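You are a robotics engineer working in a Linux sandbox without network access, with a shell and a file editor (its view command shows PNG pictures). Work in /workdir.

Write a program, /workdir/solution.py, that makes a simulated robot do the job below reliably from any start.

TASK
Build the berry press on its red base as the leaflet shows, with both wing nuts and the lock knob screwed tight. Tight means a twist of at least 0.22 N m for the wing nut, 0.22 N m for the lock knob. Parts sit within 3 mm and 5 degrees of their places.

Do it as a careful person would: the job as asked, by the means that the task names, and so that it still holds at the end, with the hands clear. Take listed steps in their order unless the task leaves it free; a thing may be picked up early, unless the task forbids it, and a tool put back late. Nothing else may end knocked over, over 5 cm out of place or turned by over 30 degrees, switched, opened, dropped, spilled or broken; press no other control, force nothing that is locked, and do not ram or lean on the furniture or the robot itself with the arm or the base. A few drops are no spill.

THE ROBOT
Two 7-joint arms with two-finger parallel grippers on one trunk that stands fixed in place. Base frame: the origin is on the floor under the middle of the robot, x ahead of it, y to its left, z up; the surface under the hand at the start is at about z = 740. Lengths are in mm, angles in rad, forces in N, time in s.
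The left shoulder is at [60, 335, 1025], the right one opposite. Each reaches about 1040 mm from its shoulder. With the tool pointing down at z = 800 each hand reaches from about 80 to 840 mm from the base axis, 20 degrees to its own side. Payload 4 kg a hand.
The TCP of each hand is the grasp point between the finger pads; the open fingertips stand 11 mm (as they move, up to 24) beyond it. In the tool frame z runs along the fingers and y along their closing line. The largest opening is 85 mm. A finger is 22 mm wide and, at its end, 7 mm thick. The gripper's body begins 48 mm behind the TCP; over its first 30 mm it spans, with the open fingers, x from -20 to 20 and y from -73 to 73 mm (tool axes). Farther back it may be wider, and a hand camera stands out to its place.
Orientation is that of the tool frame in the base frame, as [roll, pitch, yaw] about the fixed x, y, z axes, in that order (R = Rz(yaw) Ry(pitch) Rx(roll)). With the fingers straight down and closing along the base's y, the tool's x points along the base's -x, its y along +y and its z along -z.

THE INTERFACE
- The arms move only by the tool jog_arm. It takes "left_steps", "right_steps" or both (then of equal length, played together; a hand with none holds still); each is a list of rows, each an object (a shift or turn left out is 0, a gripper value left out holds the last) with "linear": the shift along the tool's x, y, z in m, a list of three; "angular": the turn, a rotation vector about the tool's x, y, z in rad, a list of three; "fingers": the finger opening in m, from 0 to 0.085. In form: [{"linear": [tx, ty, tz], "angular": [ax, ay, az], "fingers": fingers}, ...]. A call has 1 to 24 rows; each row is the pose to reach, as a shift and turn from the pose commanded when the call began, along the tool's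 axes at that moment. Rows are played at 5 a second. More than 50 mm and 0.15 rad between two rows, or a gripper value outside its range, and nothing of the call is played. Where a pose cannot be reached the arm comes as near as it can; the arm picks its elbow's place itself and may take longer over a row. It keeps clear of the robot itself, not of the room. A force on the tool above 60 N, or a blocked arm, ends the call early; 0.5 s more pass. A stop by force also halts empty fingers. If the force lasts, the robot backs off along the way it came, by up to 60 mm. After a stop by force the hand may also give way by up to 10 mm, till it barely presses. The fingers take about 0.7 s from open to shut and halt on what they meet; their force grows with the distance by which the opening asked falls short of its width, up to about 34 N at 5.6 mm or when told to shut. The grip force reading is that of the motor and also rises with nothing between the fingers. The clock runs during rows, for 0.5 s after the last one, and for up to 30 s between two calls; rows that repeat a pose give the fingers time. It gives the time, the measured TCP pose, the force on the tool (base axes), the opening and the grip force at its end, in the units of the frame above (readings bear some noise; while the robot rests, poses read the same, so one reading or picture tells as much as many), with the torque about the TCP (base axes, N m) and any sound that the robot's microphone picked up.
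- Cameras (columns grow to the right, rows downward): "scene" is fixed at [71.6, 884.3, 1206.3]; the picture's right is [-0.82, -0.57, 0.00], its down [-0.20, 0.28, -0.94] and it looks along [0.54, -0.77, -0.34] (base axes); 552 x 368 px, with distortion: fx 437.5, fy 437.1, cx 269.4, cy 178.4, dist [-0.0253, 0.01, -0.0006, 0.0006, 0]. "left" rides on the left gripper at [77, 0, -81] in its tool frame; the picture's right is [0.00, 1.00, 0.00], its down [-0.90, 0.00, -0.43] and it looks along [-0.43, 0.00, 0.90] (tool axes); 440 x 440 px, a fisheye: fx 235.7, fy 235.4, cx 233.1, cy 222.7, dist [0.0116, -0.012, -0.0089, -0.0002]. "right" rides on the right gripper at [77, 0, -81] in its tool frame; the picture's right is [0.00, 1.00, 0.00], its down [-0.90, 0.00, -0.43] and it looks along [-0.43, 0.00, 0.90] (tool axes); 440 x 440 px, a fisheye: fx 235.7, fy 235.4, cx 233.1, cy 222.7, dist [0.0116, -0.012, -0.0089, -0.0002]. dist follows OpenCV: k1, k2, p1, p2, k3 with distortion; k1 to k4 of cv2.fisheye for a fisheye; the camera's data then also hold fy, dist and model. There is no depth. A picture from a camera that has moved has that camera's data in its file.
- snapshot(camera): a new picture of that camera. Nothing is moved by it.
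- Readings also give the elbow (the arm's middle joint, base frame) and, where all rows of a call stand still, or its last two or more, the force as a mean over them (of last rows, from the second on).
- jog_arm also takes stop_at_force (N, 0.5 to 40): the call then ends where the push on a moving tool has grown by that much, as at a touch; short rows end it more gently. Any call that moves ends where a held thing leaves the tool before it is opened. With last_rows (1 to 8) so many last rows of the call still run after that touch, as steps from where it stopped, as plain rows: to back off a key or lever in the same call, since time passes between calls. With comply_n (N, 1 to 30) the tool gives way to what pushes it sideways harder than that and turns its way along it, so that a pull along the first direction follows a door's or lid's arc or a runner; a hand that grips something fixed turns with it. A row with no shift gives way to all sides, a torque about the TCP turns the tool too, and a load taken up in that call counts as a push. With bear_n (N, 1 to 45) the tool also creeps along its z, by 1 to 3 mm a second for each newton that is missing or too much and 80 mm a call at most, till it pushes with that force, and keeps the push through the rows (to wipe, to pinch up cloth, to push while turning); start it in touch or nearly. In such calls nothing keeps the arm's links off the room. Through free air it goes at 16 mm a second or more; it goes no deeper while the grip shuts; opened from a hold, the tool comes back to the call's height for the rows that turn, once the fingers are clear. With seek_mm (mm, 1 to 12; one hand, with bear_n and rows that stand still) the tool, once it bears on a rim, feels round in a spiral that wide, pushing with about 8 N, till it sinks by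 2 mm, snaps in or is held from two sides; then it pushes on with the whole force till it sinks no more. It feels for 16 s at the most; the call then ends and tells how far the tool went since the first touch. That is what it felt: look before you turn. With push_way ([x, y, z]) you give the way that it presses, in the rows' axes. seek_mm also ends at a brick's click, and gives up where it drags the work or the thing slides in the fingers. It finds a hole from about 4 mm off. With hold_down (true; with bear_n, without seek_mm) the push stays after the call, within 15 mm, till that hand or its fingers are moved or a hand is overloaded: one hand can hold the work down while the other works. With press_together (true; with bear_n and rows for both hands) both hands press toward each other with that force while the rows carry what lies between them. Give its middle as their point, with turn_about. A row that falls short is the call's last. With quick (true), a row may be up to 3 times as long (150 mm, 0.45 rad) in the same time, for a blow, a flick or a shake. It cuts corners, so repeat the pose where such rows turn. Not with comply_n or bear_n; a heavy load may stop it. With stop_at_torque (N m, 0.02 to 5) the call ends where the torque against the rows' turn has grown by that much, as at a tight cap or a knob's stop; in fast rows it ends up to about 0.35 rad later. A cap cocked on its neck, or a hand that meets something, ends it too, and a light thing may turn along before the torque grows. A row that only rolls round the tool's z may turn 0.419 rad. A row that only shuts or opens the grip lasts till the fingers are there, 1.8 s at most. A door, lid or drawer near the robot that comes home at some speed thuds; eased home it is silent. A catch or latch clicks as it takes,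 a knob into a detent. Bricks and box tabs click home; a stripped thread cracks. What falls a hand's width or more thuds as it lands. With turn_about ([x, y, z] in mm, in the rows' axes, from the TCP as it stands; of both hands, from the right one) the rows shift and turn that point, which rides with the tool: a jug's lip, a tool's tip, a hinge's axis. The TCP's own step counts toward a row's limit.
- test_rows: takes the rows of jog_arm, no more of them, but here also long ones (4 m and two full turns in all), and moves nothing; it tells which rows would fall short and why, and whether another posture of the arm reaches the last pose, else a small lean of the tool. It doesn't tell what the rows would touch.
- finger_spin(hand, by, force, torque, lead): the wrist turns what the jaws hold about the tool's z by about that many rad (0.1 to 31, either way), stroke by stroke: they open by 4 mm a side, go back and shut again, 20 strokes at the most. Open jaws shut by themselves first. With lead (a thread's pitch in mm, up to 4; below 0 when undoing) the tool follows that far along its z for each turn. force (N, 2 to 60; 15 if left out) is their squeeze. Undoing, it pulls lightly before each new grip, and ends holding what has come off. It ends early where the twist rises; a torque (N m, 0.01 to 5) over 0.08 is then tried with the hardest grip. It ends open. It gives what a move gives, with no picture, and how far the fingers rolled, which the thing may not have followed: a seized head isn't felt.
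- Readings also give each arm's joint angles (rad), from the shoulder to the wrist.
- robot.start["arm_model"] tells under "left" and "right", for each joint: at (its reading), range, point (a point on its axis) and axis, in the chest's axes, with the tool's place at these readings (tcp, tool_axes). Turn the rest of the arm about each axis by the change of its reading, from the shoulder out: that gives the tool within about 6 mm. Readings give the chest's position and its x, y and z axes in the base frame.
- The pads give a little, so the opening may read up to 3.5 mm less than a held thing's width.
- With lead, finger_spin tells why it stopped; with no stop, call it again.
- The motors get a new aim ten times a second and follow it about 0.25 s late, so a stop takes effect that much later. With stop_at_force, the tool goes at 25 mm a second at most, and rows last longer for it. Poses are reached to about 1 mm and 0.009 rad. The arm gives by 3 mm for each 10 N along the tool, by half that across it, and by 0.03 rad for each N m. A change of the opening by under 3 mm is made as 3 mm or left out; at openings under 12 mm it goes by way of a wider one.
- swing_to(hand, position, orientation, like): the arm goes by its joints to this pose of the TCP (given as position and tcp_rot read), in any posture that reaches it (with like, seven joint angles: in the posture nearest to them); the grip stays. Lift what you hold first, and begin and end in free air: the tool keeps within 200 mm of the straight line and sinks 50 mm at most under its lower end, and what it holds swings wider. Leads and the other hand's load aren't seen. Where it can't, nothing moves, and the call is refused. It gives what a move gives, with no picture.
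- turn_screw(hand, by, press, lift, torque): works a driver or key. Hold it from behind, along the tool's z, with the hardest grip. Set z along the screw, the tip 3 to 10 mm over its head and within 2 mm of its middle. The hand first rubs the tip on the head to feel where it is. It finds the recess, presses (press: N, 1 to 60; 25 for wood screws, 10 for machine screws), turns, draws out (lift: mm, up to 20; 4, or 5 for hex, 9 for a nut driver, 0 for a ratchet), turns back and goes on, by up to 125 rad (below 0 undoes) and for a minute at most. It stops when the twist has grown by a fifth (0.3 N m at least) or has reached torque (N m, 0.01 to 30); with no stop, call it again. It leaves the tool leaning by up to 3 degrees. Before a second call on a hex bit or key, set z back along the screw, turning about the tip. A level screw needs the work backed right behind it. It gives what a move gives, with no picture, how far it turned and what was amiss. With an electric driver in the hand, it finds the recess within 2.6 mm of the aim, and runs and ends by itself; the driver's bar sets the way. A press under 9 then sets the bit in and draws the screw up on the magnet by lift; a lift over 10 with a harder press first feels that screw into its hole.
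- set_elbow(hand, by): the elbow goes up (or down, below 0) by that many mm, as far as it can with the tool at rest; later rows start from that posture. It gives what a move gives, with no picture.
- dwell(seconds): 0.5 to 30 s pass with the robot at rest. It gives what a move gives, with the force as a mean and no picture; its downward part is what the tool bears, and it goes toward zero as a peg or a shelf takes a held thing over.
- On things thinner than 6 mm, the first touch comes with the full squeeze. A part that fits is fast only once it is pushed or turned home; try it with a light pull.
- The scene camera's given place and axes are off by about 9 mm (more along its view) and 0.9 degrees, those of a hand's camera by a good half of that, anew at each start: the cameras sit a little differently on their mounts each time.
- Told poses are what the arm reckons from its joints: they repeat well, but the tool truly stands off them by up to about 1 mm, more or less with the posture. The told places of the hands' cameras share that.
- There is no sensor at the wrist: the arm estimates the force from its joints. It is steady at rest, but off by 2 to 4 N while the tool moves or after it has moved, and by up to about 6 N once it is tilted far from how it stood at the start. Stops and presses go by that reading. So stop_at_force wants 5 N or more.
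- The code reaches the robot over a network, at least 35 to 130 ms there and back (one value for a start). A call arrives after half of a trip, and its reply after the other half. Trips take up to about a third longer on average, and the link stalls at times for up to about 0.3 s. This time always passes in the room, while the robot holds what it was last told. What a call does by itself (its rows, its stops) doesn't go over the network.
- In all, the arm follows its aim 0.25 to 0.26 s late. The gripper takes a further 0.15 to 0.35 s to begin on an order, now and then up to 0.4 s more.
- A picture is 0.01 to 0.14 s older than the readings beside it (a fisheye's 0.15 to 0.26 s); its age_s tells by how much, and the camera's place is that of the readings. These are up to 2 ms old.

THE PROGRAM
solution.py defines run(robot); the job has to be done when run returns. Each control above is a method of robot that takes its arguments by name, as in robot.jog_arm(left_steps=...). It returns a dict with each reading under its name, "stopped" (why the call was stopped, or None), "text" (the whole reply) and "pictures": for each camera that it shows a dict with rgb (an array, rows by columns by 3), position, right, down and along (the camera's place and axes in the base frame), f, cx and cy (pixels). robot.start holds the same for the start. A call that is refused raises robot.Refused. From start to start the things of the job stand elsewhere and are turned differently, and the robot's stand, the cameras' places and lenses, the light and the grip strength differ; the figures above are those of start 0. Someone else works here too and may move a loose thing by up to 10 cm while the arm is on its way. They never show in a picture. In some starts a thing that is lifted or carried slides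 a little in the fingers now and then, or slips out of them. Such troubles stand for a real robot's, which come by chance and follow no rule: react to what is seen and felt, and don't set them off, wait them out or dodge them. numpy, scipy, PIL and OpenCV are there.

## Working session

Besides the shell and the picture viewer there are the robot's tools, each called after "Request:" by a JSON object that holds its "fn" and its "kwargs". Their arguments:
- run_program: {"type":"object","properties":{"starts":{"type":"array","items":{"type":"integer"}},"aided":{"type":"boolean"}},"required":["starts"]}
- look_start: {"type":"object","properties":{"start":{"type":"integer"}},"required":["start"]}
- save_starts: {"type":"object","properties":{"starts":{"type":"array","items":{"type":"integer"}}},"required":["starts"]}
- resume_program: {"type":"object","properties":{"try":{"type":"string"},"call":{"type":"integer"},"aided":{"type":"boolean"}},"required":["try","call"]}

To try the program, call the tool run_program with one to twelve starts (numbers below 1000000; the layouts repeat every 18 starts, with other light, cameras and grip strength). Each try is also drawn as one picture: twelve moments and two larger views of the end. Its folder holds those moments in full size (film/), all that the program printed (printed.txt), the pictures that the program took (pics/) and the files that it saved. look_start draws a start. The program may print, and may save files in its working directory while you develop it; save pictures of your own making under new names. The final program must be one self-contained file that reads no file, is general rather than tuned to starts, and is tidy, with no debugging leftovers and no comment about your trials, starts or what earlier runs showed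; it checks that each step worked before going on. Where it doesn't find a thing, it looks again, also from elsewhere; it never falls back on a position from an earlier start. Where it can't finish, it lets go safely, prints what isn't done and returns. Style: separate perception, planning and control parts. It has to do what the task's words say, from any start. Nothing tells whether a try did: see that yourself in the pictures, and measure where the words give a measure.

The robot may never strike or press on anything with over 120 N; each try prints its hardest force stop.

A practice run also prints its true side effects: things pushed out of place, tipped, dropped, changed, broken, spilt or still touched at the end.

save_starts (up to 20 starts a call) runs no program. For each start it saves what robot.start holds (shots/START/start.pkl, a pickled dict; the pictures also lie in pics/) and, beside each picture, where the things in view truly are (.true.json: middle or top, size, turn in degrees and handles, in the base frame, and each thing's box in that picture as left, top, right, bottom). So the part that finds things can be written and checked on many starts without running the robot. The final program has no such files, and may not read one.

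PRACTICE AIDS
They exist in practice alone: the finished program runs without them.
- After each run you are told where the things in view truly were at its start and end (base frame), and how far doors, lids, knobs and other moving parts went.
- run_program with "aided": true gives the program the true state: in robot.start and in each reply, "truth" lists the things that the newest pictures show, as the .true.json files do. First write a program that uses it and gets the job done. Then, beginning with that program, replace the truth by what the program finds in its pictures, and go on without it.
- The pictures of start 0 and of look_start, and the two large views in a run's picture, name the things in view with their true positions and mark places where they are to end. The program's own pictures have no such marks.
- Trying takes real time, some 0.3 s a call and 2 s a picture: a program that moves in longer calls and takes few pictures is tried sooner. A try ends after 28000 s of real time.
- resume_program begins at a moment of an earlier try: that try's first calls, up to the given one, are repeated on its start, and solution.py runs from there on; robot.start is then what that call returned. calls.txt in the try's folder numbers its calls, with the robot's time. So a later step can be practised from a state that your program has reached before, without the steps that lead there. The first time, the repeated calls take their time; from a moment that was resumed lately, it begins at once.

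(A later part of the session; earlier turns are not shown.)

```bash
cd /workdir; cat src/f_job.py
```

```text
# ======================================================================================
# Control: taking parts up, putting them in, and screwing them tight
# ======================================================================================

NUT_DOWN, KNOB_DOWN = 8.75, 7.0
TIGHT = 0.42


class Stuck(Exception):
    """The job cannot go on."""


class Fitter:
    """The hands' skills. Each checks its outcome and raises Mishap where that is not as it should be."""

    def __init__(self, robot):
        self.crew = Crew(robot)
        self.room, self.arms = self.crew.room, self.crew.arms
        self.lookout = Lookout(self.crew)
        self.fitted = self.lookout.fixed
        self.lost_at = None

    def the(self, kind):
        return next((thing for thing in self.room.things if thing.kind is kind), None)

    def free_seats(self, kind):
        """The free seats for a kind of part, and a cost that has the far ones filled first."""
        seats = seats_of(kind, self.the(SEATS[kind].on))
        taken = [thing.pose[:3, 3] for thing in self.fitted if thing.kind is kind]
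        seats = np.array([seat for seat in seats if all(norm(seat[:2, 3] - at[:2]) > 20 for at in taken)])
        return seats, (norm(seats[:, :2, 3]).max() - norm(seats[:, :2, 3])) / 200

    def lose(self, thing):
        self.room.things = self.room.without(thing)
        self.lost_at = thing.middle

    def confirm(self, arm, thing):
        """Fit a thing anew from where the hand is; tells how it has to be moved to match."""
        fresh = refit(thing, [arm.look()], self.room.without(thing))
        if fresh.score < 0.4:
            self.lose(thing)
            raise Mishap(f'the {thing.kind.name} is not where it was')
        change = fresh.pose @ inverse(thing.pose)
        thing.pose, thing.views = fresh.pose, fresh.views
        return change

    def approach(self, way, closed):
        """Bring the fingers round or behind a thing, as it is seen from close by."""
        arm, thing = way.arm, way.thing
        end = shifted(way.tool, way.slide)
        self.crew.travel(arm, backed(way.tool, STAND_OFF), way.posture, [way.tool, end, shifted(end, LIFT * Z)], way.opening)
        change = self.confirm(arm, thing)
        tool = shifted(way.tool, carry(change, thing.middle) - thing.middle) if thing.kind.round or not closed else change @ way.tool
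        if self.room.hand_gap(np.array([tool, tool]), [way.width, way.opening], [thing]).min() < -0.5:
            raise Mishap(f'the {thing.kind.name} needs another grasp')
        arm.go(backed(tool, 45))
        arm.go(backed(tool, 6), stop_at_force=12) and arm.go(tool, 3, stop_at_force=12)
        self.lose(thing)
        if norm((arm.pose - tool)[:3, 3]) > 3:
            self.room.failures.append(way.tool)
            raise Mishap(f'something is in the way at the {thing.kind.name}')
        return tool

    def shove(self, way):
        """Push a thing along the table, and find it again."""
        arm = way.arm
        self.approach(way, False)
        arm.go(shifted(arm.pose, way.slide), 10, stop_at_force=14)
        arm.go(shifted(arm.pose, 6 * Z - 6 * unit(way.slide)), 8)
        self.room.failures.append(way.tool)
        self.lost_at = self.lost_at + way.slide / 2
        self.recover()

    def fetch(self, pick):
        """Take a thing up and see how it lies in the hand."""
        arm, thing = pick.arm, pick.thing
        level = laid_level(thing)[1] < 0.5
        self.approach(pick, True)
        arm.grip(0)
        if abs(arm.width - pick.width) > 3.5:
            self.room.failures.append(pick.tool)
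            arm.grip(pick.opening)
            raise Mishap(f'the grasp of the {thing.kind.name} failed')
        arm.load = Load(thing.kind, inverse(pick.tool) @ pick.body, pick.width, pick.opening)
        free = shifted(arm.pose, pick.slide + 3 * Z)
        path = stepped([arm.pose, shifted(arm.pose, 3 * Z), free, shifted(free, 12 * Z)], 5, TURN)
        if not (arm.play(path, stop_at_force=25) and arm.go(shifted(free, LIFT * Z), 25)):
            arm.rest(1)
            if arm.holds:
                self.room.failures.append(pick.tool)
                arm.grip(pick.opening)
                arm.load = None
            raise Mishap(f'the {thing.kind.name} did not come up')
        self.check_load(arm, arm.look(), 1.2 if level else 2.5)
        self.lost_at = None

    def check_load(self, arm, view, doubt=0.4):
        """Measure how the held thing lies in the hand."""
        load = arm.load
        if not arm.holds:
            raise Mishap(f'the {load.kind.name} has slipped out')
        pinch = carry(arm.pose, Z * (fingertip(load.width) - 7))
        thing = fit_in_hand(load.kind, arm.carried.pose, arm.pose, pinch, view, self.room.things, doubt)
        if thing.support > 0.3:
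            load.held = inverse(arm.pose) @ thing.pose

    def release(self, arm):
        """Let go, and draw the hand back; gives the thing as it was left."""
        thing, opening = arm.carried, arm.load.opening
        arm.load = None
        arm.grip(opening)
        self.room.things.append(thing)
        arm.go(backed(arm.pose, 24), 8, stop_at_force=15)
        arm.go(backed(arm.pose, STAND_OFF - 24))
        return thing

    def set_down(self, arm):
        """Put the held thing on a free spot of the table."""
        load = arm.load
        near = self.free_seats(load.kind)[0][0, :3, 3]
        for lift in (0, 5, 15):
            ways = self.room.ways(load.kind, *self.room.spots(load.kind, near, lift), load.grasp, LIFT, [arm])
            if ways:
                break
        else:
            raise Stuck(f'there is no place for the {load.kind.name}')
        way = ways[0]
        self.crew.travel(arm, shifted(way.tool, 25 * Z), way.posture, [way.tool, backed(way.tool, STAND_OFF)])
        self.check_load(arm, arm.look())
        tool = way.body @ inverse(load.held)
        arm.go(shifted(tool, 8 * Z), 15, stop_at_force=9) and arm.go(shifted(tool, -0.3 * Z), 1.5, stop_at_force=6)
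        thing = self.release(arm)
        thing.pose = shifted(way.body, -Z * lift)
        self.confirm(arm, thing)

    def measure_press(self, arm, view, kind):
        """Fit anew the part of the press that this kind of part goes on; gives its pose as this arm now has it."""
        carrier = self.the(SEATS[kind].on)
        others = self.room.without(carrier) + ([arm.carried] if arm.load else [])
        fresh = Thing(carrier.kind, carrier.pose).fit([view], [2, 2, 0.6, 0.002, 0.002, 0.01], others, CLOSE_WIDTHS[1:])
        if fresh.support < 0.3:
            return carrier.pose
        level = aimed(np.r_[fresh.pose[:2, 3], carrier.pose[2, 3]], Z, fresh.pose[:3, 0])
        change = level @ inverse(carrier.pose)
        for thing in [self.the(BASE), *self.fitted]:
            thing.pose = change @ thing.pose
        return fresh.pose

    def deliver(self, arm):
        """Bring the held part to a seat and put it in; tells whether there was a way to."""
        load, kind = arm.load, arm.load.kind
        seat, carrier = SEATS[kind], self.the(SEATS[kind].on)
        places, costs, rise = seat.places(*self.free_seats(kind))
        ways = self.room.ways(kind, places, costs, load.grasp, rise, [arm])
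        if not ways:
            return False
        way = ways[0]
        release = way.body[2, 3] - carrier.pose[2, 3] - seat.height
        home = inverse(carrier.pose) @ shifted(way.body, -Z * release)
        hover = shifted(way.tool, Z * (seat.clear - release))
        self.crew.travel(arm, hover, way.posture, [way.tool, backed(way.tool, STAND_OFF)])
        if seat.clear > seat.entry + HOVER:
            self.check_load(arm, arm.look())
            arm.go(shifted(carrier.pose @ home, Z * (seat.entry + HOVER)) @ inverse(load.held), stop_at_force=9)
        if not any(self.insert(arm, home, release, radius) for radius in (4, 6, 8)):
            self.room.failures.append(way.tool)
            raise Mishap(f'the {kind.name} does not go in')
        thing = self.release(arm)
        thing.pose = carrier.pose @ home
        self.check_seated(arm, thing)
        self.fitted.append(thing)
        return True

    def insert(self, arm, home, release, radius):
        """One try at lowering the load into its seat, feeling round so far; it is lifted out again if that fails."""
        load, seat = arm.load, SEATS[arm.load.kind]
        view = arm.look()
        self.check_load(arm, view)
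        goal = self.measure_press(arm, view, load.kind) @ home

        def tool_at(height):
            return shifted(goal, Z * height) @ inverse(load.held)

        def height():
            return (arm.carried.pose - goal)[2, 3]

        arm.go(tool_at(seat.entry + 7), 8)
        if arm.go(tool_at(max(seat.entry - 6, release)), 2, stop_at_force=10) and height() > release + 1:
            arm.go(tool_at(release), 4, stop_at_force=10)
        if height() > release + 1.5 and arm.holds:
            arm.seek(radius)
        self.check_load(arm, arm.look())
        foot = carry(arm.carried.pose, load.kind.corners)
        foot = foot[foot[:, 2] < foot[:, 2].min() + 3.5].mean(0)
        if height() < release + 2 and (load.kind is not STAVE or norm((foot - goal[:3, 3])[:2]) < 6):
            return True
        arm.go(shifted(arm.pose, Z * (seat.entry + HOVER - height())), 10)
        return False

    def check_seated(self, arm, thing):
        """See that a part sits where it should, from more sides if the first look leaves a doubt."""
        views, others = [arm.look()], self.room.without(thing)
        for more in (2, 0):
            fresh = fit_on_seat(thing.kind, thing.pose, views, others)
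            if fresh.support > 0.42 and misfit(thing.kind, fresh.pose, thing.pose) < 1:
                return fresh
            views += self.lookout.around(thing.middle, 230, more, [thing])
        if fresh.support > 0.42:
            thing.pose, thing.views = fresh.pose, views
        else:
            self.lose(thing)
        raise Mishap(f'the {thing.kind.name} is not seated')

    def screw_nut(self, nut):
        """Run a wing nut down its stud with the open fingers as a fork, half a turn a stroke, and tighten it."""
        base, opening, window, play = self.the(BASE), 25, 1.95, 0.72
        centre = carry(inverse(base.pose), nut.pose[:3, 3]) * [1, 1, 0] + Z * (SEATS[NUT].height - NUT_DOWN + 15)
        way = self.room.best_twist(nut, carry(base.pose, centre), 7.5, opening, np.arange(8) * np.pi / 4,
                                   lambda T: [T @ pose(turn=Z * a) for a in (0, window, 0, -window)])
        if way is None:
            raise Mishap('the wing nut is out of reach')
        arm, place = way.arm, inverse(base.pose) @ way.tool
        above = backed(way.tool, 40)
        self.crew.travel(arm, above, way.posture, [way.tool @ pose(turn=Z * a) for a in (0, window, 0, -window)], opening)
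        view = arm.look()
        tool = self.measure_press(arm, view, NUT) @ place
        wings = fit_on_seat(NUT, nut.pose, [view], self.room.without(nut)).pose[:3, 0] @ tool[:3, :3]
        start = (np.arctan2(wings[1], wings[0]) + window) % np.pi - window
        for stroke in range(30):
            arm.roll(start - turn_between(tool, arm.pose) @ tool[:3, 2])
            down = tool @ pose(turn=Z * start)
            arm.go(backed(down, 36))
            if not arm.go(down, 10, stop_at_force=12):
                arm.go(backed(arm.pose, 30), 10)
                raise Mishap('the fingers do not get round the wing nut')
            done = not arm.roll(window - start, 0.25, stop_at_torque=0.25)
            arm.rest()
            log(f'  stroke {stroke} M {arm.moment @ tool[:3, 2]:.2f} F {arm.force} w {arm.width} roll {turn_between(tool, arm.pose) @ tool[:3, 2]:.2f} {arm.stopped}')
            if done:
                for _ in range(14):
                    arm.roll(0.05)
                    arm.rest()
                    log(f'  tight M {arm.moment @ tool[:3, 2]:.2f} F {arm.force} w {arm.width} roll {turn_between(tool, arm.pose) @ tool[:3, 2]:.2f} {D.reply["text"][-60:]}')
            arm.roll(-0.3)
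            arm.go(backed(arm.pose, 36))
            arm.look()
            log('  nut', vs(nut))
            if done:
                break
            start = window - play - np.pi
        nut.pose = shifted(nut.pose, -Z * NUT_DOWN)

    def screw_knob(self, knob):
        """Turn the lock knob down its stud, stroke by stroke, and tighten it."""
        bar, opening, window = self.the(CROSSBAR), 40, 0.9
        centre = Z * (SEATS[KNOB].height - KNOB_DOWN + 23)

        def sweep(T, angles=(0, -window, 0, window)):
            return [turned(T, -Z * a, carry(bar.pose, centre)) for a in angles]

        way = self.room.best_twist(knob, carry(bar.pose, centre), 13, opening, (0, np.pi), sweep)
        if way is None:
            raise Mishap('the lock knob is out of reach')
        arm, place = way.arm, inverse(bar.pose) @ way.tool
        self.crew.travel(arm, backed(way.tool, 45), way.posture, sweep(way.tool), opening)
        tool = self.measure_press(arm, arm.look(), KNOB) @ place
        if not arm.go(tool, 10, stop_at_force=12):
            raise Mishap('the fingers do not get round the lock knob')
        for stroke in range(30):
            arm.play(stepped([arm.pose, *sweep(tool, [0, -window])], STEP, TURN))
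            arm.grip(0)
            done = not arm.play(sweep(tool, np.linspace(-window, window, 16)[1:]), stop_at_torque=0.25)
            arm.rest()
            log(f'  stroke {stroke} M {arm.moment[2]:.2f} F {arm.force} w {arm.width} roll {turn_between(tool, arm.pose)[2]:.2f} {arm.stopped}')
            for _ in range(14 * done):
                arm.play(sweep(arm.pose, [0.05]))
                arm.rest()
                log(f'  tight M {arm.moment[2]:.2f} F {arm.force} w {arm.width} roll {turn_between(tool, arm.pose)[2]:.2f} {D.reply["text"][-60:]}')
            arm.grip(opening)
            arm.look()
            log('  knob', vs(knob))
            if done:
                break
        arm.go(backed(arm.pose, 50), 15)
        knob.pose = shifted(knob.pose, -Z * KNOB_DOWN)

    def recover(self):
        """Bring the hands into free air after a mishap, and look for what was lost."""
        for arm in self.arms:
            if arm.load:
                arm.rest(1)
            if arm.load and not arm.holds:
                self.lost_at, arm.load = arm.carried.middle, None
            if not arm.parked and not arm.load and self.lost_at is not None and arm.pose[2, 3] < TABLE_Z + 150:
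                arm.go(backed(arm.pose, 20), 8, stop_at_force=20) and arm.go(backed(arm.pose, 45))
        if self.lost_at is not None and not any(arm.load for arm in self.arms):
            spot, self.lost_at = self.lost_at, None
            self.lookout.search_near(spot)


# ======================================================================================
# The job
# ======================================================================================

ATTEMPTS = 12


class Job(Fitter):
    """Builds the press part by part, in the leaflet's order."""

    def loose(self, kind):
        """The loose parts of a kind: first those on top of others, then those that the growing press would hem in."""
        base = self.the(BASE)
        return sorted((thing for thing in self.room.without(*self.fitted) if thing.kind is kind),
                      key=lambda thing: self.urgency(thing, base), reverse=True)

    @staticmethod
    def urgency(thing, base):
        top = carry(thing.pose, thing.kind.corners)[:, 2].max() - TABLE_Z
        return 4 * ramp(norm((thing.middle - base.pose[:3, 3])[:2]), 230, 140) + ramp(top, 14, 60)

    def choose(self, kind):
        """The best pick of a part of this kind: straight to a seat if that can be done, else to a free spot."""
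        seats, costs = self.free_seats(kind)
        targets = [SEATS[kind].places(seats, costs), (*self.room.spots(kind, seats[0, :3, 3]), LIFT)]
        best = None
        for thing in self.loose(kind):
            bonus = self.urgency(thing, self.the(BASE))
            for direct, places in zip((True, False), targets):
                if best is None or best.cost + bonus > (3 if direct else 4.5):
                    pick = self.room.best_pick(thing, *places)
                    if pick:
                        pick.direct = direct
                        pick.cost += -bonus if direct else 1.5 + 4 * (abs(thing.pose[2, 2]) > 0.95) - min(places[1]) - bonus
                        best = pick if best is None or pick.cost < best.cost else best
        return best

    def make_way(self, kind):
        """Where no part of a kind can be taken: look for missing ones, or push one to a better place."""
        shove = next(filter(None, map(self.room.best_shove, self.loose(kind))), None)
        if shove:
            self.shove(shove)
        elif kind in self.lookout.missing:
            self.lookout.search_everywhere(kind)
        else:
            self.room.failures.clear()
            for thing in self.loose(kind)[:1]:
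                self.lookout.search_near(thing.middle)

    def attempt(self, step, *arguments):
        """Repeat a step until it tells that it is done."""
        for _ in range(ATTEMPTS):
            try:
                if step(*arguments):
                    return True
            except Mishap:
                self.recover()
        return False

    def advance(self, kind):
        """Bring a part of this kind one move nearer to its seat; tells whether it is there now."""
        arm = next((arm for arm in self.arms if arm.load), None)
        if arm is None:
            pick = self.choose(kind)
            if pick is None:
                return self.make_way(kind)
            self.fetch(pick)
            arm = pick.arm
            if not pick.direct:
                return self.set_down(arm)
        return self.deliver(arm) or self.set_down(arm)

    def fit(self, kind):
        if not self.attempt(self.advance, kind):
            raise Stuck(f'a {kind.name} could not be fitted')
        if kind is NUT:
            self.attempt(lambda: self.screw_nut(self.fitted[-1]) or True)
        if kind is KNOB:
            self.attempt(lambda: self.screw_knob(self.fitted[-1]) or True)

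    def build(self):
        self.lookout.first_survey()
        if self.the(BASE) is None:
            self.lookout.search_everywhere(BASE)
        if self.the(BASE) is None:
            raise Stuck('the base was not found')
        for kind in PARTS:
            while sum(thing.kind is kind for thing in self.fitted) < STOCK[kind]:
                self.fit(kind)


def run(robot):
    cv2.setNumThreads(1)
    job = Job(robot)
    try:
        job.build()
    except Stuck as reason:
        print(reason)
```

```bash
cd /workdir; cat dev/dry.py dev/wrap.py dev/x1.py dev/build.py dev/all.sh; ls; find . -name 'NOTES*'
```

```text
from data import *
import sol,os
from sol import *
cv2.setNumThreads(1); import warnings; warnings.simplefilter('ignore')
VERB=os.environ.get('V')
class Fake:
    class Refused(Exception): pass
    def __init__(s,st):
        s.start=st; s.ch={k:Chain(st,k) for k in SIDES}; s.q={k:s.ch[k].told.copy() for k in SIDES}; s.T={k:s.ch[k].forward(s.q[k][None])[0][0] for k in SIDES}; s.w={k:85 for k in SIDES}; s.t=0; s.hold=0; s.swings=0; s.short=0
    def reply(s):
        r={'stopped':None}
        for k in SIDES:
            r[k+'_position']=s.T[k][:3,3]; r[k+'_tcp_rot']=Rotation.from_matrix(s.T[k][:3,:3]).as_euler('xyz'); r[k+'_joint angles']=s.q[k]; r[k+'_gripper_width']=s.w[k]; r[k+'_contact_force']=r[k+'_moment']=[0,0,0]
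        return r
    def jog_arm(s,left_steps=None,right_steps=None,**kw):
        k='left' if left_steps else 'right'; rows=left_steps or right_steps
        P=[s.T[k]]+[s.T[k]@pose(np.array(r['linear'])*1000,r['angular']) for r in rows]
        for a,b in zip(P,P[1:]): assert norm((a-b)[:3,3])<50 and norm(turn_between(a,b))<.42
        Q=s.ch[k].track(s.q[k],np.array(P))
        if Q is None: s.short+=1; print('   SHORT',P[-1][:3,3],s.q[k])
        else: s.q[k]=Q[-1]; s.T[k]=P[-1]
        if 'fingers' in rows[-1]: s.w[k]=rows[-1]['fingers']*1000 or s.hold
        s.n=getattr(s,'n',0)+1 if 'stop_at_torque' in kw else getattr(s,'n',0)
        if 'stop_at_torque' in kw and s.n%3==0: return dict(s.reply(),stopped='torque')
        s.t+=.6+sum(max(.2,norm((a-b)[:3,3])/25*('stop_at_force' in kw)) for a,b in zip(P,P[1:])); return s.reply()
    def swing_to(s,hand,position,orientation,like):
        T=pose(position,Rotation.from_euler('xyz',orientation).as_matrix()); c=s.ch[hand]; q=np.array(like)
        for _ in range(8):
            F,p,a=(x[0] for x in c.forward(q[None])); J=np.hstack([np.cross(a,F[:3,3]-p)/1000,a]).T; q=q+J.T@np.linalg.solve(J@J.T+1e-4*np.eye(6),np.r_[(T-F)[:3,3]/1000,turn_between(F,T)])
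        s.t+=1+abs(q-s.q[hand]).max()/.35; s.q[hand]=q; s.T[hand]=T; s.swings+=1; return s.reply()
    def dwell(s,seconds): s.t+=seconds; return s.reply()
    def snapshot(s,camera): return {'pictures':{camera:None}}
Arm.look=lambda s:None
Job.confirm=lambda *a:np.eye(4)
Job.check_load=lambda *a:None
Job.measure_press=lambda s,arm,view,kind:s.the(SEATS[kind].on).pose
Job.check_seated=lambda s,arm,t:None
sol.log=lambda *a:None; sol.vs=lambda *a:''; sol.fit_on_seat=lambda k,T,*a:Thing(k,T)
class D: reply={'text':''}
sol.D=D
obt=Room.best_twist
def bt(s,thing,*a):
    w=obt(s,thing,*a); s.log.append(f'TW{w and w.arm.side[0]}{w and tilt(w.tool)}'); return w
Room.best_twist=bt
osh=Job.shove
def sh(s,p):
    s.log.append(f'SHOVE{p.thing.kind.name[-4:]}{p.thing.middle[:2].round()}{p.slide[:2].round()}t{tilt(p.tool)}'); osh(s,p); p.thing.pose=shifted(p.thing.pose,p.slide-unit(p.slide)*10); s.room.things.append(p.thing)
Job.shove=sh
oi=Mishap.__init__
def mi(s,m): CUR[0].log.append('!'+m[:22].replace(' ','_')); oi(s,m)
Mishap.__init__=mi; CUR=[0]
Lookout.search=Lookout.views_of=lambda *a:[]
def tilt(T): return round(np.degrees(np.arccos(np.clip(-T[2,2],-1,1))))
of=Job.fetch
def fetch(s,p):
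    p.arm.robot.hold=p.width; s.log.append(f'{p.thing.kind.name[-5:]}:{p.arm.side[0]}{tilt(p.tool)}/w{p.width:.0f}/c{p.cost:.1f}'+(f'/slide{norm(p.slide):.0f}' if p.slide.any() else '')); of(s,p)
Job.fetch=fetch
orl=Job.release
def rel(s,arm):
    s.log[-1]+=f'>{tilt(arm.pose)}'+('T' if arm.carried.pose[2,3]<775 or arm.load.kind is STAVE and norm((arm.carried.pose-s.the(BASE).pose)[:2,3])>70 else ''); return orl(s,arm)
Job.release=rel
def go(n):
    t0=time.process_time(); R=Fake(start(n)); J=Job(R); J.log=J.room.log=[]; CUR[0]=J; table,W=world(n)
    J.room.floor=TABLE_Z+235; shots=J.lookout.tour([(*x,365) for x in J.lookout.STATIONS]); J.room.floor=TABLE_Z; ts=R.t
    J.room.table.pose=table; J.room.things=W; V=survey(n)[1]
    for t in W: t.views=nearest_views(V,t.middle); settle(t,J.room.without(t))
    try:
        for kind in PARTS:
            for _ in range(sum(t.kind is kind for t in W)): J.fit(kind)
    except Stuck as e: J.log.append('STUCK '+str(e))
    print(n,'shots',len(shots),f'survey {ts:.0f}s total {R.t:.0f}s cpu {time.process_time()-t0:.0f} swings',R.swings,'short',R.short,' '.join(J.log),flush=True)
if __name__=='__main__':
    for n in map(int,sys.argv[1:]): go(n)


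# ---------------- dev wrapper (never in the final program) ----------------
import os, pickle, time, traceback, warnings, glob
warnings.simplefilter('ignore')
np.set_printoptions(suppress=True, precision=1, linewidth=250)
START = int(os.getcwd().split('start')[1].split('_')[0]) if 'start' in os.getcwd() else -1
KINDS = {k.name: k for k in [*STOCK, LEAFLET, TABLE]}
NAMES = {'base':'base','stave':'stave','hoop':'hoop','sleeve':'sleeve','plunger':'plunger','crossbar':'crossbar','nut':'wing nut','handle':'handle','knob':'lock knob','rack':'rack','rest':'rest'}
class D: n = 0; t = 0; truth = []; job = None; looks = []; depth = 0; resume = None; all_truth = {}; t0 = time.process_time()
def log(*a):
    with open('log.txt', 'a') as f: print(f'[{D.n} {D.t:.0f}s]', *a, file=f)
def tilt(T): return round(np.degrees(np.arccos(np.clip(-T[2, 2], -1, 1))))
def vs(thing):
    c = [t for t in D.truth if NAMES.get(t['name'].split()[-1]) == thing.kind.name]
    if not c: return 'no truth'
    t = min(c, key=lambda t: norm(t['centre'] - thing.middle))
    yaw = np.degrees(np.arctan2(thing.pose[1, 0], thing.pose[0, 0]))
    return f"est-true {thing.middle - t['centre']} tilt {np.degrees(np.arccos(np.clip(thing.pose[2,2],-1,1))):.0f}/{t['tilt']} yaw {yaw:.0f}/{t['yaw']:.0f}"
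class Proxy:
    def __init__(s, robot): s.r = robot; s.Refused = robot.Refused; s.start = robot.start
    def __getattr__(s, name):
        def call(**kw):
            reply = getattr(s.r, name)(**kw)
            D.n += 1; D.t = reply.get('time_s', D.t); D.reply = reply
            if reply.get('truth'): D.truth = reply['truth']
            side = kw.get('hand') or ('left' if 'left_steps' in kw else 'right' if 'right_steps' in kw else None)
            with open('calls.log', 'a') as f:
                opts = {k: (np.round(v, 2).tolist() if not isinstance(v, (str, bool)) else v) for k, v in kw.items() if 'steps' not in k and k not in ('like', 'orientation')}
                more = ''
                if side:
                    g = lambda k: np.array(reply[f'{side}_{k}'])
                    more = f"{side[0]} {len(kw.get(side + '_steps', []))} p{g('position')} F{g('contact_force')} M{g('moment').tolist()} w{g('gripper_width')}/{g('grasp_force')} q7 {g('joint angles')[6]}"
                print(D.n, f'{D.t:.1f}', name, opts or '', more, (reply.get('stopped') or '')[:110], file=f)
            return reply
        return call
def things_state(things): return [(t.kind.name, t.pose.copy(), t.support, t.colour, t.shown) for t in things]
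def save_state(job, name):
    st = dict(call=D.n, start={k: v for k, v in job.arms[0].robot.start.items() if k != 'truth'}, table=job.room.table.pose, things=things_state(job.room.things),
              fitted=[job.room.things.index(t) for t in job.fitted if t in job.room.things], views=[t.views[:3] if t not in job.fitted else [] for t in job.room.things],
              arms=[(a.mount, a.gain, a.parked, None, a.load and (a.load.kind.name, a.load.held, a.load.width, a.load.opening)) for a in job.arms])
    st['views'] = [[v.__dict__ for v in vs_] for vs_ in st['views']]
    pickle.dump(st, open(f'state_{D.n}.pkl', 'wb')); log('STATE', name, f'cpu {time.process_time() - D.t0:.0f}')
def load_state(robot, st):
    now = robot.start; robot.start = st['start']; job = Job(robot); D.n = st['call']
    job.room.table.pose = st['table']
    for (n, T, su, co, sh), views in zip(st['things'], st['views']):
        t = Thing(KINDS[n], T); t.support, t.colour, t.shown = su, co, sh; job.room.things.append(t)
        for d in views: v = View.__new__(View); v.__dict__.update(d); t.views.append(v)
    job.fitted.extend(job.room.things[k] for k in st['fitted'])
    for a, (m, g, p, aim, load) in zip(job.arms, st['arms']):
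        a.mount, a.gain, a.parked = m, g, p
        a.load = load and Load(KINDS[load[0]], *load[1:]); a.rest()
    return job
def after(cls, name, say):
    old = getattr(cls, name)
    def new(*a, **k):
        r = old(*a, **k); m = say(r, *a, **k)
        if m: log(m)
        return r
    setattr(cls, name, new)
def before(cls, name, say):
    old = getattr(cls, name)
    def new(*a, **k):
        m = say(*a, **k)
        if m: log(m)
        return old(*a, **k)
    setattr(cls, name, new)
def keep_look(view, arm):
    arm.rest()
    d = {k: v for k, v in view.__dict__.items()}
    d['rgb'] = cv2.imencode('.png', view.rgb)[1]
    pickle.dump(dict(call=D.n, view=d, side=arm.side, tool=arm.pose, things=things_state(D.job.room.things), truth=D.truth,
                     load=arm.load and (arm.load.kind.name, arm.load.held, arm.load.width)), open('looks.pkl', 'ab'))
after(Arm, 'look', keep_look)
before(Mishap, '__init__', lambda s, m: 'MISHAP ' + m)
before(Job, 'fetch', lambda s, p: f'FETCH {p.thing.kind.name} at {p.thing.middle} {p.arm.side} tilt {tilt(p.tool)} w {p.width} cost {p.cost:.1f} direct {getattr(p, "direct", None)} slide {p.slide}')
after(Job, 'confirm', lambda r, s, arm, t: f' confirm moved {norm(carry(r, t.middle) - t.middle):.1f} turn {np.degrees(norm(turn_between(np.eye(4), r))):.1f} {vs(t)}')
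_fih = fit_in_hand
def fit_in_hand(kind, T, tool, *a, **k):
    t = _fih(kind, T, tool, *a, **k)
    log(f' in hand support {t.support:.2f} shown {t.shown:.2f} moved {(t.middle - carry(T, kind.middle)) @ tool[:3, :3]} turn {np.degrees(turn_between(T, t.pose)) @ tool[:3, :3]} {vs(t)}'); return t
after(Job, 'measure_press', lambda r, s, arm, view, kind: f' press {s.the(SEATS[kind].on).middle} {vs(s.the(SEATS[kind].on))}')
before(Job, 'release', lambda s, arm, *a: f' release at {arm.carried.middle} tool tilt {tilt(arm.pose)} F {arm.force}')
before(Job, 'set_down', lambda s, arm, *a: 'SET DOWN')
before(Lookout, 'search_near', lambda s, spot, *a: f'SEARCH NEAR {spot}')
before(Lookout, 'search_everywhere', lambda s, kind: f'SEARCH EVERYWHERE {kind.name}')
after(Lookout, 'search', lambda r, s, *a: f' missing { {k.name: n for k, n in s.missing.items()} }')
_fos = fit_on_seat
def fit_on_seat(kind, T, views, others):
    t = _fos(kind, T, views, others); log(f' on seat support {t.support:.2f} shown {t.shown:.2f} views {len(views)} misfit {misfit(kind, t.pose, T):.2f} moved {t.middle - carry(T, kind.middle)} {vs(t)}'); return t
before(Job, 'shove', lambda s, p: f'SHOVE {p.thing.kind.name} at {p.thing.middle} {p.arm.side} tilt {tilt(p.tool)} slide {p.slide}')
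after(Room, 'best_twist', lambda p, *a: f'TWIST {p and (p.arm.side, tilt(p.tool), p.posture)}')
after(Arm, 'seek', lambda r, s, radius: f' SEEK {radius} {(s.stopped or "")[30:60]}')
after(Job, 'fit', lambda r, s, kind: save_state(s, kind.name))
after(Lookout, 'first_survey', lambda r, s: save_state(D.job, 'survey'))
def plan(job): job.build()
def run(robot):
    cv2.setNumThreads(1)
    robot = Proxy(robot)
    try:
        if D.resume:
            job = D.job = load_state(robot, pickle.load(open(D.resume, 'rb')))
            Lookout.first_survey = lambda s: None
        else:
            job = D.job = Job(robot)
        plan(job)
    except Stuck as e:
        log('STUCK', e); print('STUCK', e)
    except Exception:
        log(traceback.format_exc()); print('CRASH', traceback.format_exc()[-300:])
    log(f'END cpu {time.process_time() - D.t0:.0f}')
def plan(job):
    if START >= 1000:
        PARTS[:] = [CROSSBAR, NUT, HANDLE, KNOB]
    elif START >= 500:
        PARTS[:] = [SLEEVE, PLUNGER, CROSSBAR, HANDLE]
    job.build()
import glob,sys
src=''.join(open(f).read() for f in sorted(glob.glob('/workdir/src/[a-z]_*.py')))
open('/workdir/dev/sol.py','w').write(src)
if len(sys.argv)>1: open('/workdir/solution.py','w').write(src+''.join(open(f).read() for f in sys.argv[1:] if f!='-'))
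#!/bin/bash
# run a per-layout script on all surveys in two processes
export OMP_NUM_THREADS=1 OPENBLAS_NUM_THREADS=1; cd /workdir/dev; python3 build.py
python3 $1 0 1 2 3 5 6 7 8 > /tmp/a 2>&1 & python3 $1 9 10 11 12 14 15 16 17 >/tmp/b 2>&1; wait; cat /tmp/a /tmp/b
dev
pics
runs
shots
solution.py
src
start0
view
```

```bash
cd /workdir; cat src/c_perception.py | sed -n 1,330p
```

```text
# ======================================================================================
# Perception: cameras, edge fits of the models, and the search for things on the table
# ======================================================================================

CAMERA = pose([77, 0, -81], np.array([[0, -0.90266, -0.43035], [1, 0, 0], [0, -0.43035, 0.90266]]))
TABLE_COLOUR = np.array([180.0, 150.0, 110.0])
TO_CHANNELS = np.array([[1, 1, 1], [3, -3, 0], [0, 3, -3]], np.float32).T / 3
# Outline of the open gripper as its own camera sees it: ends of straight pieces, tool frame.
GRIPPER_OUTLINE = np.reshape([
    8.98, -48.67, 9.74, 8.61, -44.75, 9.78, 3.08, -43.3, 12.18, -9.84, -43.47, 12.43,
    -13.01, -43.48, 6.42, -12.99, -43.43, -23.51, 9.33, -44.89, 3.1, 9.29, -44.91, -0.3,
    5.07, -57.07, -3.06, 5.46, -56.9, -22.69, 5.55, -66.94, -32.54, 5.6, -62.05, -30.77,
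    10.42, -74.77, -42.83, 10.76, -72.39, -58.59, 10.6, -71.14, -34.5, 10.65, -69.44, -34.16,
    15.65, -39.83, -55.76, 15.79, -31.72, -65.22, -13.4, -62.26, -44.49, -13.51, -59.91, -63.26,
    6.24, -22.41, -53.11, 6.42, -20.51, -51.61, 6.26, -19.08, -50.66, 6.1, -16.32, -49.43,
    8.55, -13.67, -48.18, 8.63, -7.7, -48.24, 8.64, -4.81, -49.1, 8.74, -0.34, -50.33], (-1, 2, 3))
OUTLINE_BIAS = pose([0.85, 0, 0], Y * -0.0015)


def told_pose(picture):
    u, _, vt = np.linalg.svd(np.column_stack([picture['right'], picture['down'], picture['along']]))
    return pose(picture['position'], u @ vt)


def tint_of(name, channels):
    """How well (0..1) colours, given as brightness, red - green and green - blue, suit a tint."""
    light = channels[..., 0]
    red, yellow = channels[..., 1] / (light + 12), channels[..., 2] / (light + 12)
    if name == 'red':
        return ramp(red - 1.5 * yellow, 0.0, 0.3)
    if name == 'oak':
        return ramp(red, 0.08, 0.16) * ramp(yellow - 0.4 * red, 0, 0.05) * ramp(yellow - red, 0.3, 0.2)
    if name == 'brass':
        return ramp(yellow, 0.42, 0.6)
    if name == 'black':
        return ramp(light, 115, 80) * ramp(np.maximum(red, yellow), 0.2, 0.1)
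    return ramp(light, 60, 90) * ramp(np.maximum(red, yellow), 0.21, 0.13)


class View:
    """A picture with its camera's pose and the grippers that may stand in the way."""

    def __init__(self, picture, camera, grippers=()):
        self.camera, self.eye, self.grippers = camera, camera[:3, 3], grippers
        self.focal = np.array([picture['f'], picture['fy']])
        self.centre = np.array([picture['cx'], picture['cy']])
        self.dist, self.fisheye = np.array(picture['dist'], float), picture['model'] == 'fisheye'
        self.rgb = picture['rgb']
        self.gain = np.ones(3)

    @property
    def channels(self):
        return cv2.transform(self.rgb.astype(np.float32), (TO_CHANNELS.T * self.gain).astype(np.float32))

    def project(self, points):
        p = (points - self.eye) @ self.camera[:3, :3]
        k = self.dist
        if self.fisheye:
            off = np.hypot(p[..., 0], p[..., 1]) + 1e-9
            angle = np.arctan2(off, p[..., 2])
            a2 = np.minimum(angle, 1.2) ** 2
            scale = angle * (1 + a2 * (k[0] + a2 * (k[1] + a2 * (k[2] + a2 * k[3])))) / off
        else:
            depth = np.maximum(p[..., 2], 1e-3)
            r2 = np.minimum((p[..., 0] ** 2 + p[..., 1] ** 2) / depth ** 2, 2)
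            scale = (1 + r2 * (k[0] + r2 * k[1])) / depth
        return p[..., :2] * scale[..., None] * self.focal + self.centre

    def in_frame(self, pixels):
        u, v = pixels[..., 0], pixels[..., 1]
        inside = (u > 3) & (v > 3) & (u < self.rgb.shape[1] - 4) & (v < self.rgb.shape[0] - 4)
        return inside & (np.hypot(u - self.centre[0], v - self.centre[1]) < 236) if self.fisheye else inside

    def sees(self, points, others=()):
        """Which points are in the picture and hidden by no gripper and none of the other things."""
        seen = self.in_frame(self.project(points))
        for width, T in self.grippers:
            if seen.any():
                back = inverse(T)
                seen[seen] = ~gripper_shape(width).hides(carry(back, points[seen]), carry(back, self.eye), -0.7)
        for other in others:
            seen[seen] = ~other.hides(points[seen], self.eye)
        return seen

    @staticmethod
    def sample(image, pixels, how=cv2.INTER_LINEAR):
        flat = pixels.astype(np.float32).reshape(len(pixels), -1, 2)
        return cv2.remap(image, flat, None, how).reshape(pixels.shape[:-1] + image.shape[2:])

    def colours(self, pixels, how=cv2.INTER_LINEAR):
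        return (self.sample(self.rgb, pixels, how) * self.gain).astype(np.float32) @ TO_CHANNELS

    def balance(self, table):
        """Scale the colours so that the bare table top looks the same in every picture."""
        top = carry(table, lattice(np.arange(-330, 331, 15), np.arange(-540, 541, 15), [0]))
        top = top[norm(top - self.eye) < 600]
        top = top[self.sees(top)]
        if len(top) > 30:
            rgb = self.sample(self.rgb, self.project(top)).astype(float) + 1
            warm = rgb[(rgb[:, 0] > 1.15 * rgb[:, 2]) & (rgb[:, 1] > 0.7 * rgb[:, 0])]
            if len(warm) > 20:
                self.gain = TABLE_COLOUR / np.median(warm[warm[:, 1] >= np.percentile(warm[:, 1], 30)], axis=0)

    def edges_near(self, points, tangents, reach):
        """Edges across the given lines: the lines' normals, and offsets (px) and weights of edges."""
        pixels = self.project(points)
        along = unit(self.project(points + 0.05 * tangents) - pixels)
        normal = along[:, ::-1] * [1, -1]
        steps = np.arange(-reach - 1.5, reach + 1.51, 0.5)
        spots = pixels[:, None, None] + normal[:, None, None] * steps[:, None, None] \
            + along[:, None, None] * np.array([-1.2, 0, 1.2])[:, None]
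        profile = self.colours(spots, cv2.INTER_CUBIC).mean(2)
        slope = norm(profile[:, 3:] - profile[:, :-3]) / np.sqrt((profile[:, 3:, 0] + profile[:, :-3, 0] + 30) / 110)
        before, here, after = slope[:, :-2], slope[:, 1:-1], slope[:, 2:]
        peak = (here >= before) & (here > after)
        offset = steps[2:-3] + 0.25 + 0.25 * peak * (before - after) / np.minimum(before - 2 * here + after, -1e-6)
        return normal, offset, peak * here ** 2 / (here ** 2 + 64)

    def slopes(self, points, normal):
        """How far (px) each point moves along its normal for each mm that it is shifted."""
        pixels = self.project(points)
        return np.column_stack([((self.project(points + 0.01 * axis) - pixels) * normal).sum(1) for axis in (X, Y, Z)]) * 100


def settle_on_edges(jacobian, offsets, weights, width, prior, pull):
    """The step that lays lines on the edges near them, and the certainty of that step."""
    step = np.zeros(len(prior))
    for _ in range(6):
        near = weights * np.exp(-0.5 * ((offsets - (jacobian @ step)[:, None]) / width) ** 2)
        found = near.sum(1)
        target = (near * offsets).sum(1) / (found + 1e-9)
        weighted = jacobian.T * (found / (found + 0.15) / width ** 2)
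        certainty = weighted @ jacobian + prior
        step = np.linalg.solve(certainty, weighted @ target + prior @ pull)
    return step, certainty


def calibrate_mount(pictures):
    """The camera's pose on its hand, from the outline of the open gripper in its pictures."""
    grey = np.sort([p['rgb'].mean(2, dtype=np.float32) for p in pictures], axis=0)[len(pictures) // 2:].mean(0)
    picture = dict(pictures[0], rgb=np.dstack([grey] * 3))
    pieces = np.vstack([GRIPPER_OUTLINE, GRIPPER_OUTLINE * [1, -1, 1]])
    run = pieces[:, 1] - pieces[:, 0]
    points = np.vstack([pieces[:, 0] + share * run for share in (0.1, 0.5, 0.9)])
    tangents = np.tile(unit(run), (3, 1))

    def view(error):
        return View(picture, CAMERA @ pose(error[:3], error[3:] / 300))

    error, random = np.zeros(6), np.random.RandomState(0)
    normal = view(error).edges_near(points, tangents, 1)[0]
    slope = np.dstack([cv2.Sobel(cv2.GaussianBlur(grey, (0, 0), 1.3), cv2.CV_32F, *d) for d in ((1, 0), (0, 1))])
    for spread in (1, 0.4, 0.15):
        tries = error + random.randn(1200, 6) * [5, 5, 5, 3, 3, 3] * spread
        found = View.sample(slope, np.array([view(e).project(points) for e in tries]))
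        error = tries[np.sqrt(abs((found * normal).sum(2))).sum(1).argmax()]
    for width in (2, 1.5, 1, 0.7, 0.6):
        pixels = view(error).project(points)
        normal, offsets, weights = view(error).edges_near(points, tangents, np.ceil(3 * width))
        weights[(pixels[:, 1] > 434) | (norm(pixels - view(error).centre) > 244)] = 0
        jacobian = np.column_stack([((view(error + 1e-3 * e).project(points) - pixels) * normal).sum(1) * 1e3
                                    for e in np.eye(6)])
        error = error + settle_on_edges(jacobian, offsets, weights, width, np.eye(6) / 25, -error)[0]
    return view(error).camera @ OUTLINE_BIAS


def camera_pose(picture, tool, mount):
    """The camera's pose; both told orientations are rounded, so their mean is used."""
    return pose(tool[:3, 3], blend(tool, told_pose(picture) @ inverse(CAMERA), 0.5)[:3, :3]) @ mount


class Thing:
    """A thing of some kind at a pose, with the evidence for it."""

    def __init__(self, kind, T):
        self.kind, self.pose = kind, T
        self.support = self.colour = self.shown = 0.0
        self.views = []

    @property
    def middle(self):
        return carry(self.pose, self.kind.middle)

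    @property
    def score(self):
        return self.support * (0.3 + 0.7 * self.colour) * min(1, 0.6 + self.shown)

    def hides(self, points, eye):
        hidden = np.zeros(len(points), bool)
        ray = points - eye
        share = np.clip(ray @ (self.middle - eye) / (ray ** 2).sum(1), 0, 1)
        near = norm(eye + share[:, None] * ray - self.middle) < self.kind.radius
        if near.any():
            back = inverse(self.pose)
            hidden[near] = self.kind.shape.hides(carry(back, points[near]), carry(back, eye))
        return hidden

    def gap(self, points, radii=0.0, cap=1.0):
        """Free room between balls and the thing, at most `cap`."""
        gaps = np.full(len(points), float(cap))
        radii = np.broadcast_to(radii, len(points))
        away = points - self.middle
        near = np.nonzero(np.einsum('ij,ij->i', away, away) < (self.kind.radius + radii + cap) ** 2)[0]
        if len(near):
            gaps[near] = self.kind.shape.gap(carry(inverse(self.pose), points[near]), radii[near], cap)
        return gaps

    def lines_in(self, view, others):
        """The thing's lines that the view shows, in the thing's frame."""
        eye = carry(inverse(self.pose), view.eye)
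        points, tangents = self.kind.shape.outline(eye)
        keep = (norm(np.cross(tangents, unit(points - eye))) > 0.25) & ~self.kind.shape.hides(points, eye)
        whole = keep.sum()
        keep[keep] = view.sees(carry(self.pose, points[keep]), others)
        return points[keep], tangents[keep], keep.sum() / max(whole, 1)

    def fit(self, views, spread, others=(), widths=(2.5, 1.5, 1, 0.7), axes=np.eye(3)):
        """Lay the model on the edges in the views. `spread`: how far the pose may be off,
        in mm along and rad about the axes."""
        first, middle = self.pose, self.middle
        both = np.kron(np.eye(2), axes)
        prior = both @ np.diag(1 / np.square(spread)) @ both.T
        for turn, width in enumerate(widths):
            if turn in (0, len(widths) - 2):
                shown = [(view, *self.lines_in(view, others)[:2]) for view in views]
            rows = []
            for view, points, tangents in shown:
                if len(points) > 2:
                    points = carry(self.pose, points)
                    normal, *edges = view.edges_near(points, tangents @ self.pose[:3, :3].T, np.ceil(3 * width))
                    slopes = view.slopes(points, normal)
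                    rows.append((np.hstack([slopes, np.cross(points - self.middle, slopes)]), *edges))
            if not rows:
                break
            pull = np.r_[middle - self.middle, turn_between(self.pose, first)]
            step, certainty = settle_on_edges(*(np.vstack(part) for part in zip(*rows)), width, prior, pull)
            self.pose = shifted(turned(self.pose, step[3:], self.middle), step[:3])
            self.doubt = np.sqrt(np.diag(np.linalg.inv(certainty)))
        return self.judge(views, others)

    def judge(self, views, others=()):
        """Measure how much of the model lies on edges, and how well the colour suits."""
        support, colour, self.shown = [], [], 0.0
        for view in views:
            points, tangents, share = self.lines_in(view, others)
            if len(points) < 3:
                continue
            self.shown += share / len(views)
            _, offsets, weights = view.edges_near(carry(self.pose, points), tangents @ self.pose[:3, :3].T, 2)
            support.append((weights * np.exp(-0.5 * (offsets / 0.8) ** 2)).max(1))
            core = carry(self.pose, self.kind.core)
            core = core[view.sees(core, others)]
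            if len(core) and self.kind.tint:
                colour.append(tint_of(self.kind.tint, view.colours(view.project(core))))
        self.support = np.concatenate(support).mean() if support else 0.0
        self.colour = np.concatenate(colour).mean() if colour else float(self.kind.tint is None)
        return self


class Flat:
    """A view cast on the table top, in cells of a window: colours, edge directions, their weight,
    and the height up to which known things cover each cell."""

    def __init__(self, view, window, cell, low, high, table, known):
        self.eye, self.low, self.cell = carry(inverse(window), view.eye) / cell, low, cell
        x, y = np.meshgrid(np.arange(low[0], high[0]), np.arange(low[1], high[1]))
        points = carry(window, np.dstack([x, y, 0 * x]) * cell)
        blurred = cv2.GaussianBlur(view.channels, (0, 0), max(0.4 * view.focal[0] / self.eye[2], 0.4))
        self.colours = view.sample(blurred, view.project(points))
        coarse = points[::4, ::4]
        seen = view.sees(coarse.reshape(-1, 3)).reshape(coarse.shape[:2])
        seen = ndimage.binary_erosion(seen).repeat(4, 0).repeat(4, 1)[:len(x), :len(x.T)]
        self.weight = (seen * (self.eye[2] * cell / norm(points - view.eye)) ** 3).astype(np.float32)
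        dx, dy = (cv2.Sobel(self.colours, cv2.CV_32F, *d, scale=1 / 8) for d in ((1, 0), (0, 1)))
        xx, yy, xy = (dx * dx).sum(2), (dy * dy).sum(2), (dx * dy).sum(2)
        on_table = (abs(carry(inverse(table.pose), points)[..., :2]) < TABLE_HALF).all(2)
        strength = (0.4 + 0.6 * on_table.astype(np.float32)) / (xx + yy + 0.15 * (self.colours[..., 0] + 15))
        self.cover = np.zeros(x.shape, np.float32)
        solids = []
        for thing in [table, *known]:
            T = inverse(window) @ thing.pose
            spots, tangents, _ = thing.lines_in(view, ())
            cv2.polylines(strength, self.cast(carry(T, spots[:, None] + tangents[:, None] * [[-5], [5]])), False, 0, 2)
            solids += [carry(T, solid) for solid in thing.kind.shape.solids]
        for solid in sorted(solids, key=lambda solid: solid[:, 2].max()):
            cv2.fillConvexPoly(self.cover, cv2.convexHull(self.cast(solid)), solid[:, 2].max())
        self.edges = np.dstack([(xx - yy) * strength, 2 * xy * strength])

    def cast(self, points):
        points = points / self.cell
        scale = self.eye[2] / np.maximum(self.eye[2] - points[..., 2:], 0.2 * self.eye[2])
        return np.round(self.eye[:2] + (points[..., :2] - self.eye[:2]) * scale - self.low).astype(np.int32)

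    def tint(self, name):
        """How well each cell suits a tint; oak is told by being deeper in colour than the wood around it."""
        suits = tint_of(name, self.colours)
        if name == 'oak':
            depth = (self.colours[..., 1] + self.colours[..., 2]) / (self.colours[..., 0] + 12)
            around = cv2.blur(np.dstack([depth * suits, suits]) * self.weight[..., None], (int(90 / self.cell),) * 2)
            suits = suits * ramp(depth - around[..., 0] / (around[..., 1] + 1e-6), -0.01, 0.06)
        return suits[..., None]

    def lifted(self, image, height, size):
        """The weighted image, and its weight, as it lies on a level plane at this height."""
        weight = (self.weight * (self.cover < height + 4))[..., None]
        scale = self.eye[2] / max(self.eye[2] - height / self.cell, 1)
        origin = self.eye[:2] - (size // 2 + self.eye[:2]) * scale - self.low
        return cv2.warpAffine(np.dstack([image * weight, weight]), np.c_[np.eye(2) * scale, origin], tuple(size),
                              flags=cv2.INTER_LINEAR | cv2.WARP_INVERSE_MAP)


class Evidence:
    """Edges and colours from several views, laid together on level planes over a window."""

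    def __init__(self, views, window, half, cell, table, known=(), border=130):
        self.window, self.cell = window, cell
        self.reach, self.border = np.round(np.array(half) / cell).astype(int), int(border / cell)
        self.flats, self.layers = [], {}
        edge = self.reach + self.border
        for view in views:
            eye = carry(inverse(window), view.eye) / cell
            low = np.maximum(np.minimum(-edge, -1.5 * edge - 0.5 * eye[:2]), eye[:2] - 2 * eye[2])
            high = np.minimum(np.maximum(edge, 1.5 * edge - 0.5 * eye[:2]), eye[:2] + 2 * eye[2])
            if (high - low).min() > 10:
                self.flats.append(Flat(view, window, cell, low, high, table, known))

    def gather(self, images, height):
        """The mean of the views' images at a height over the table, and how well that is seen."""
```

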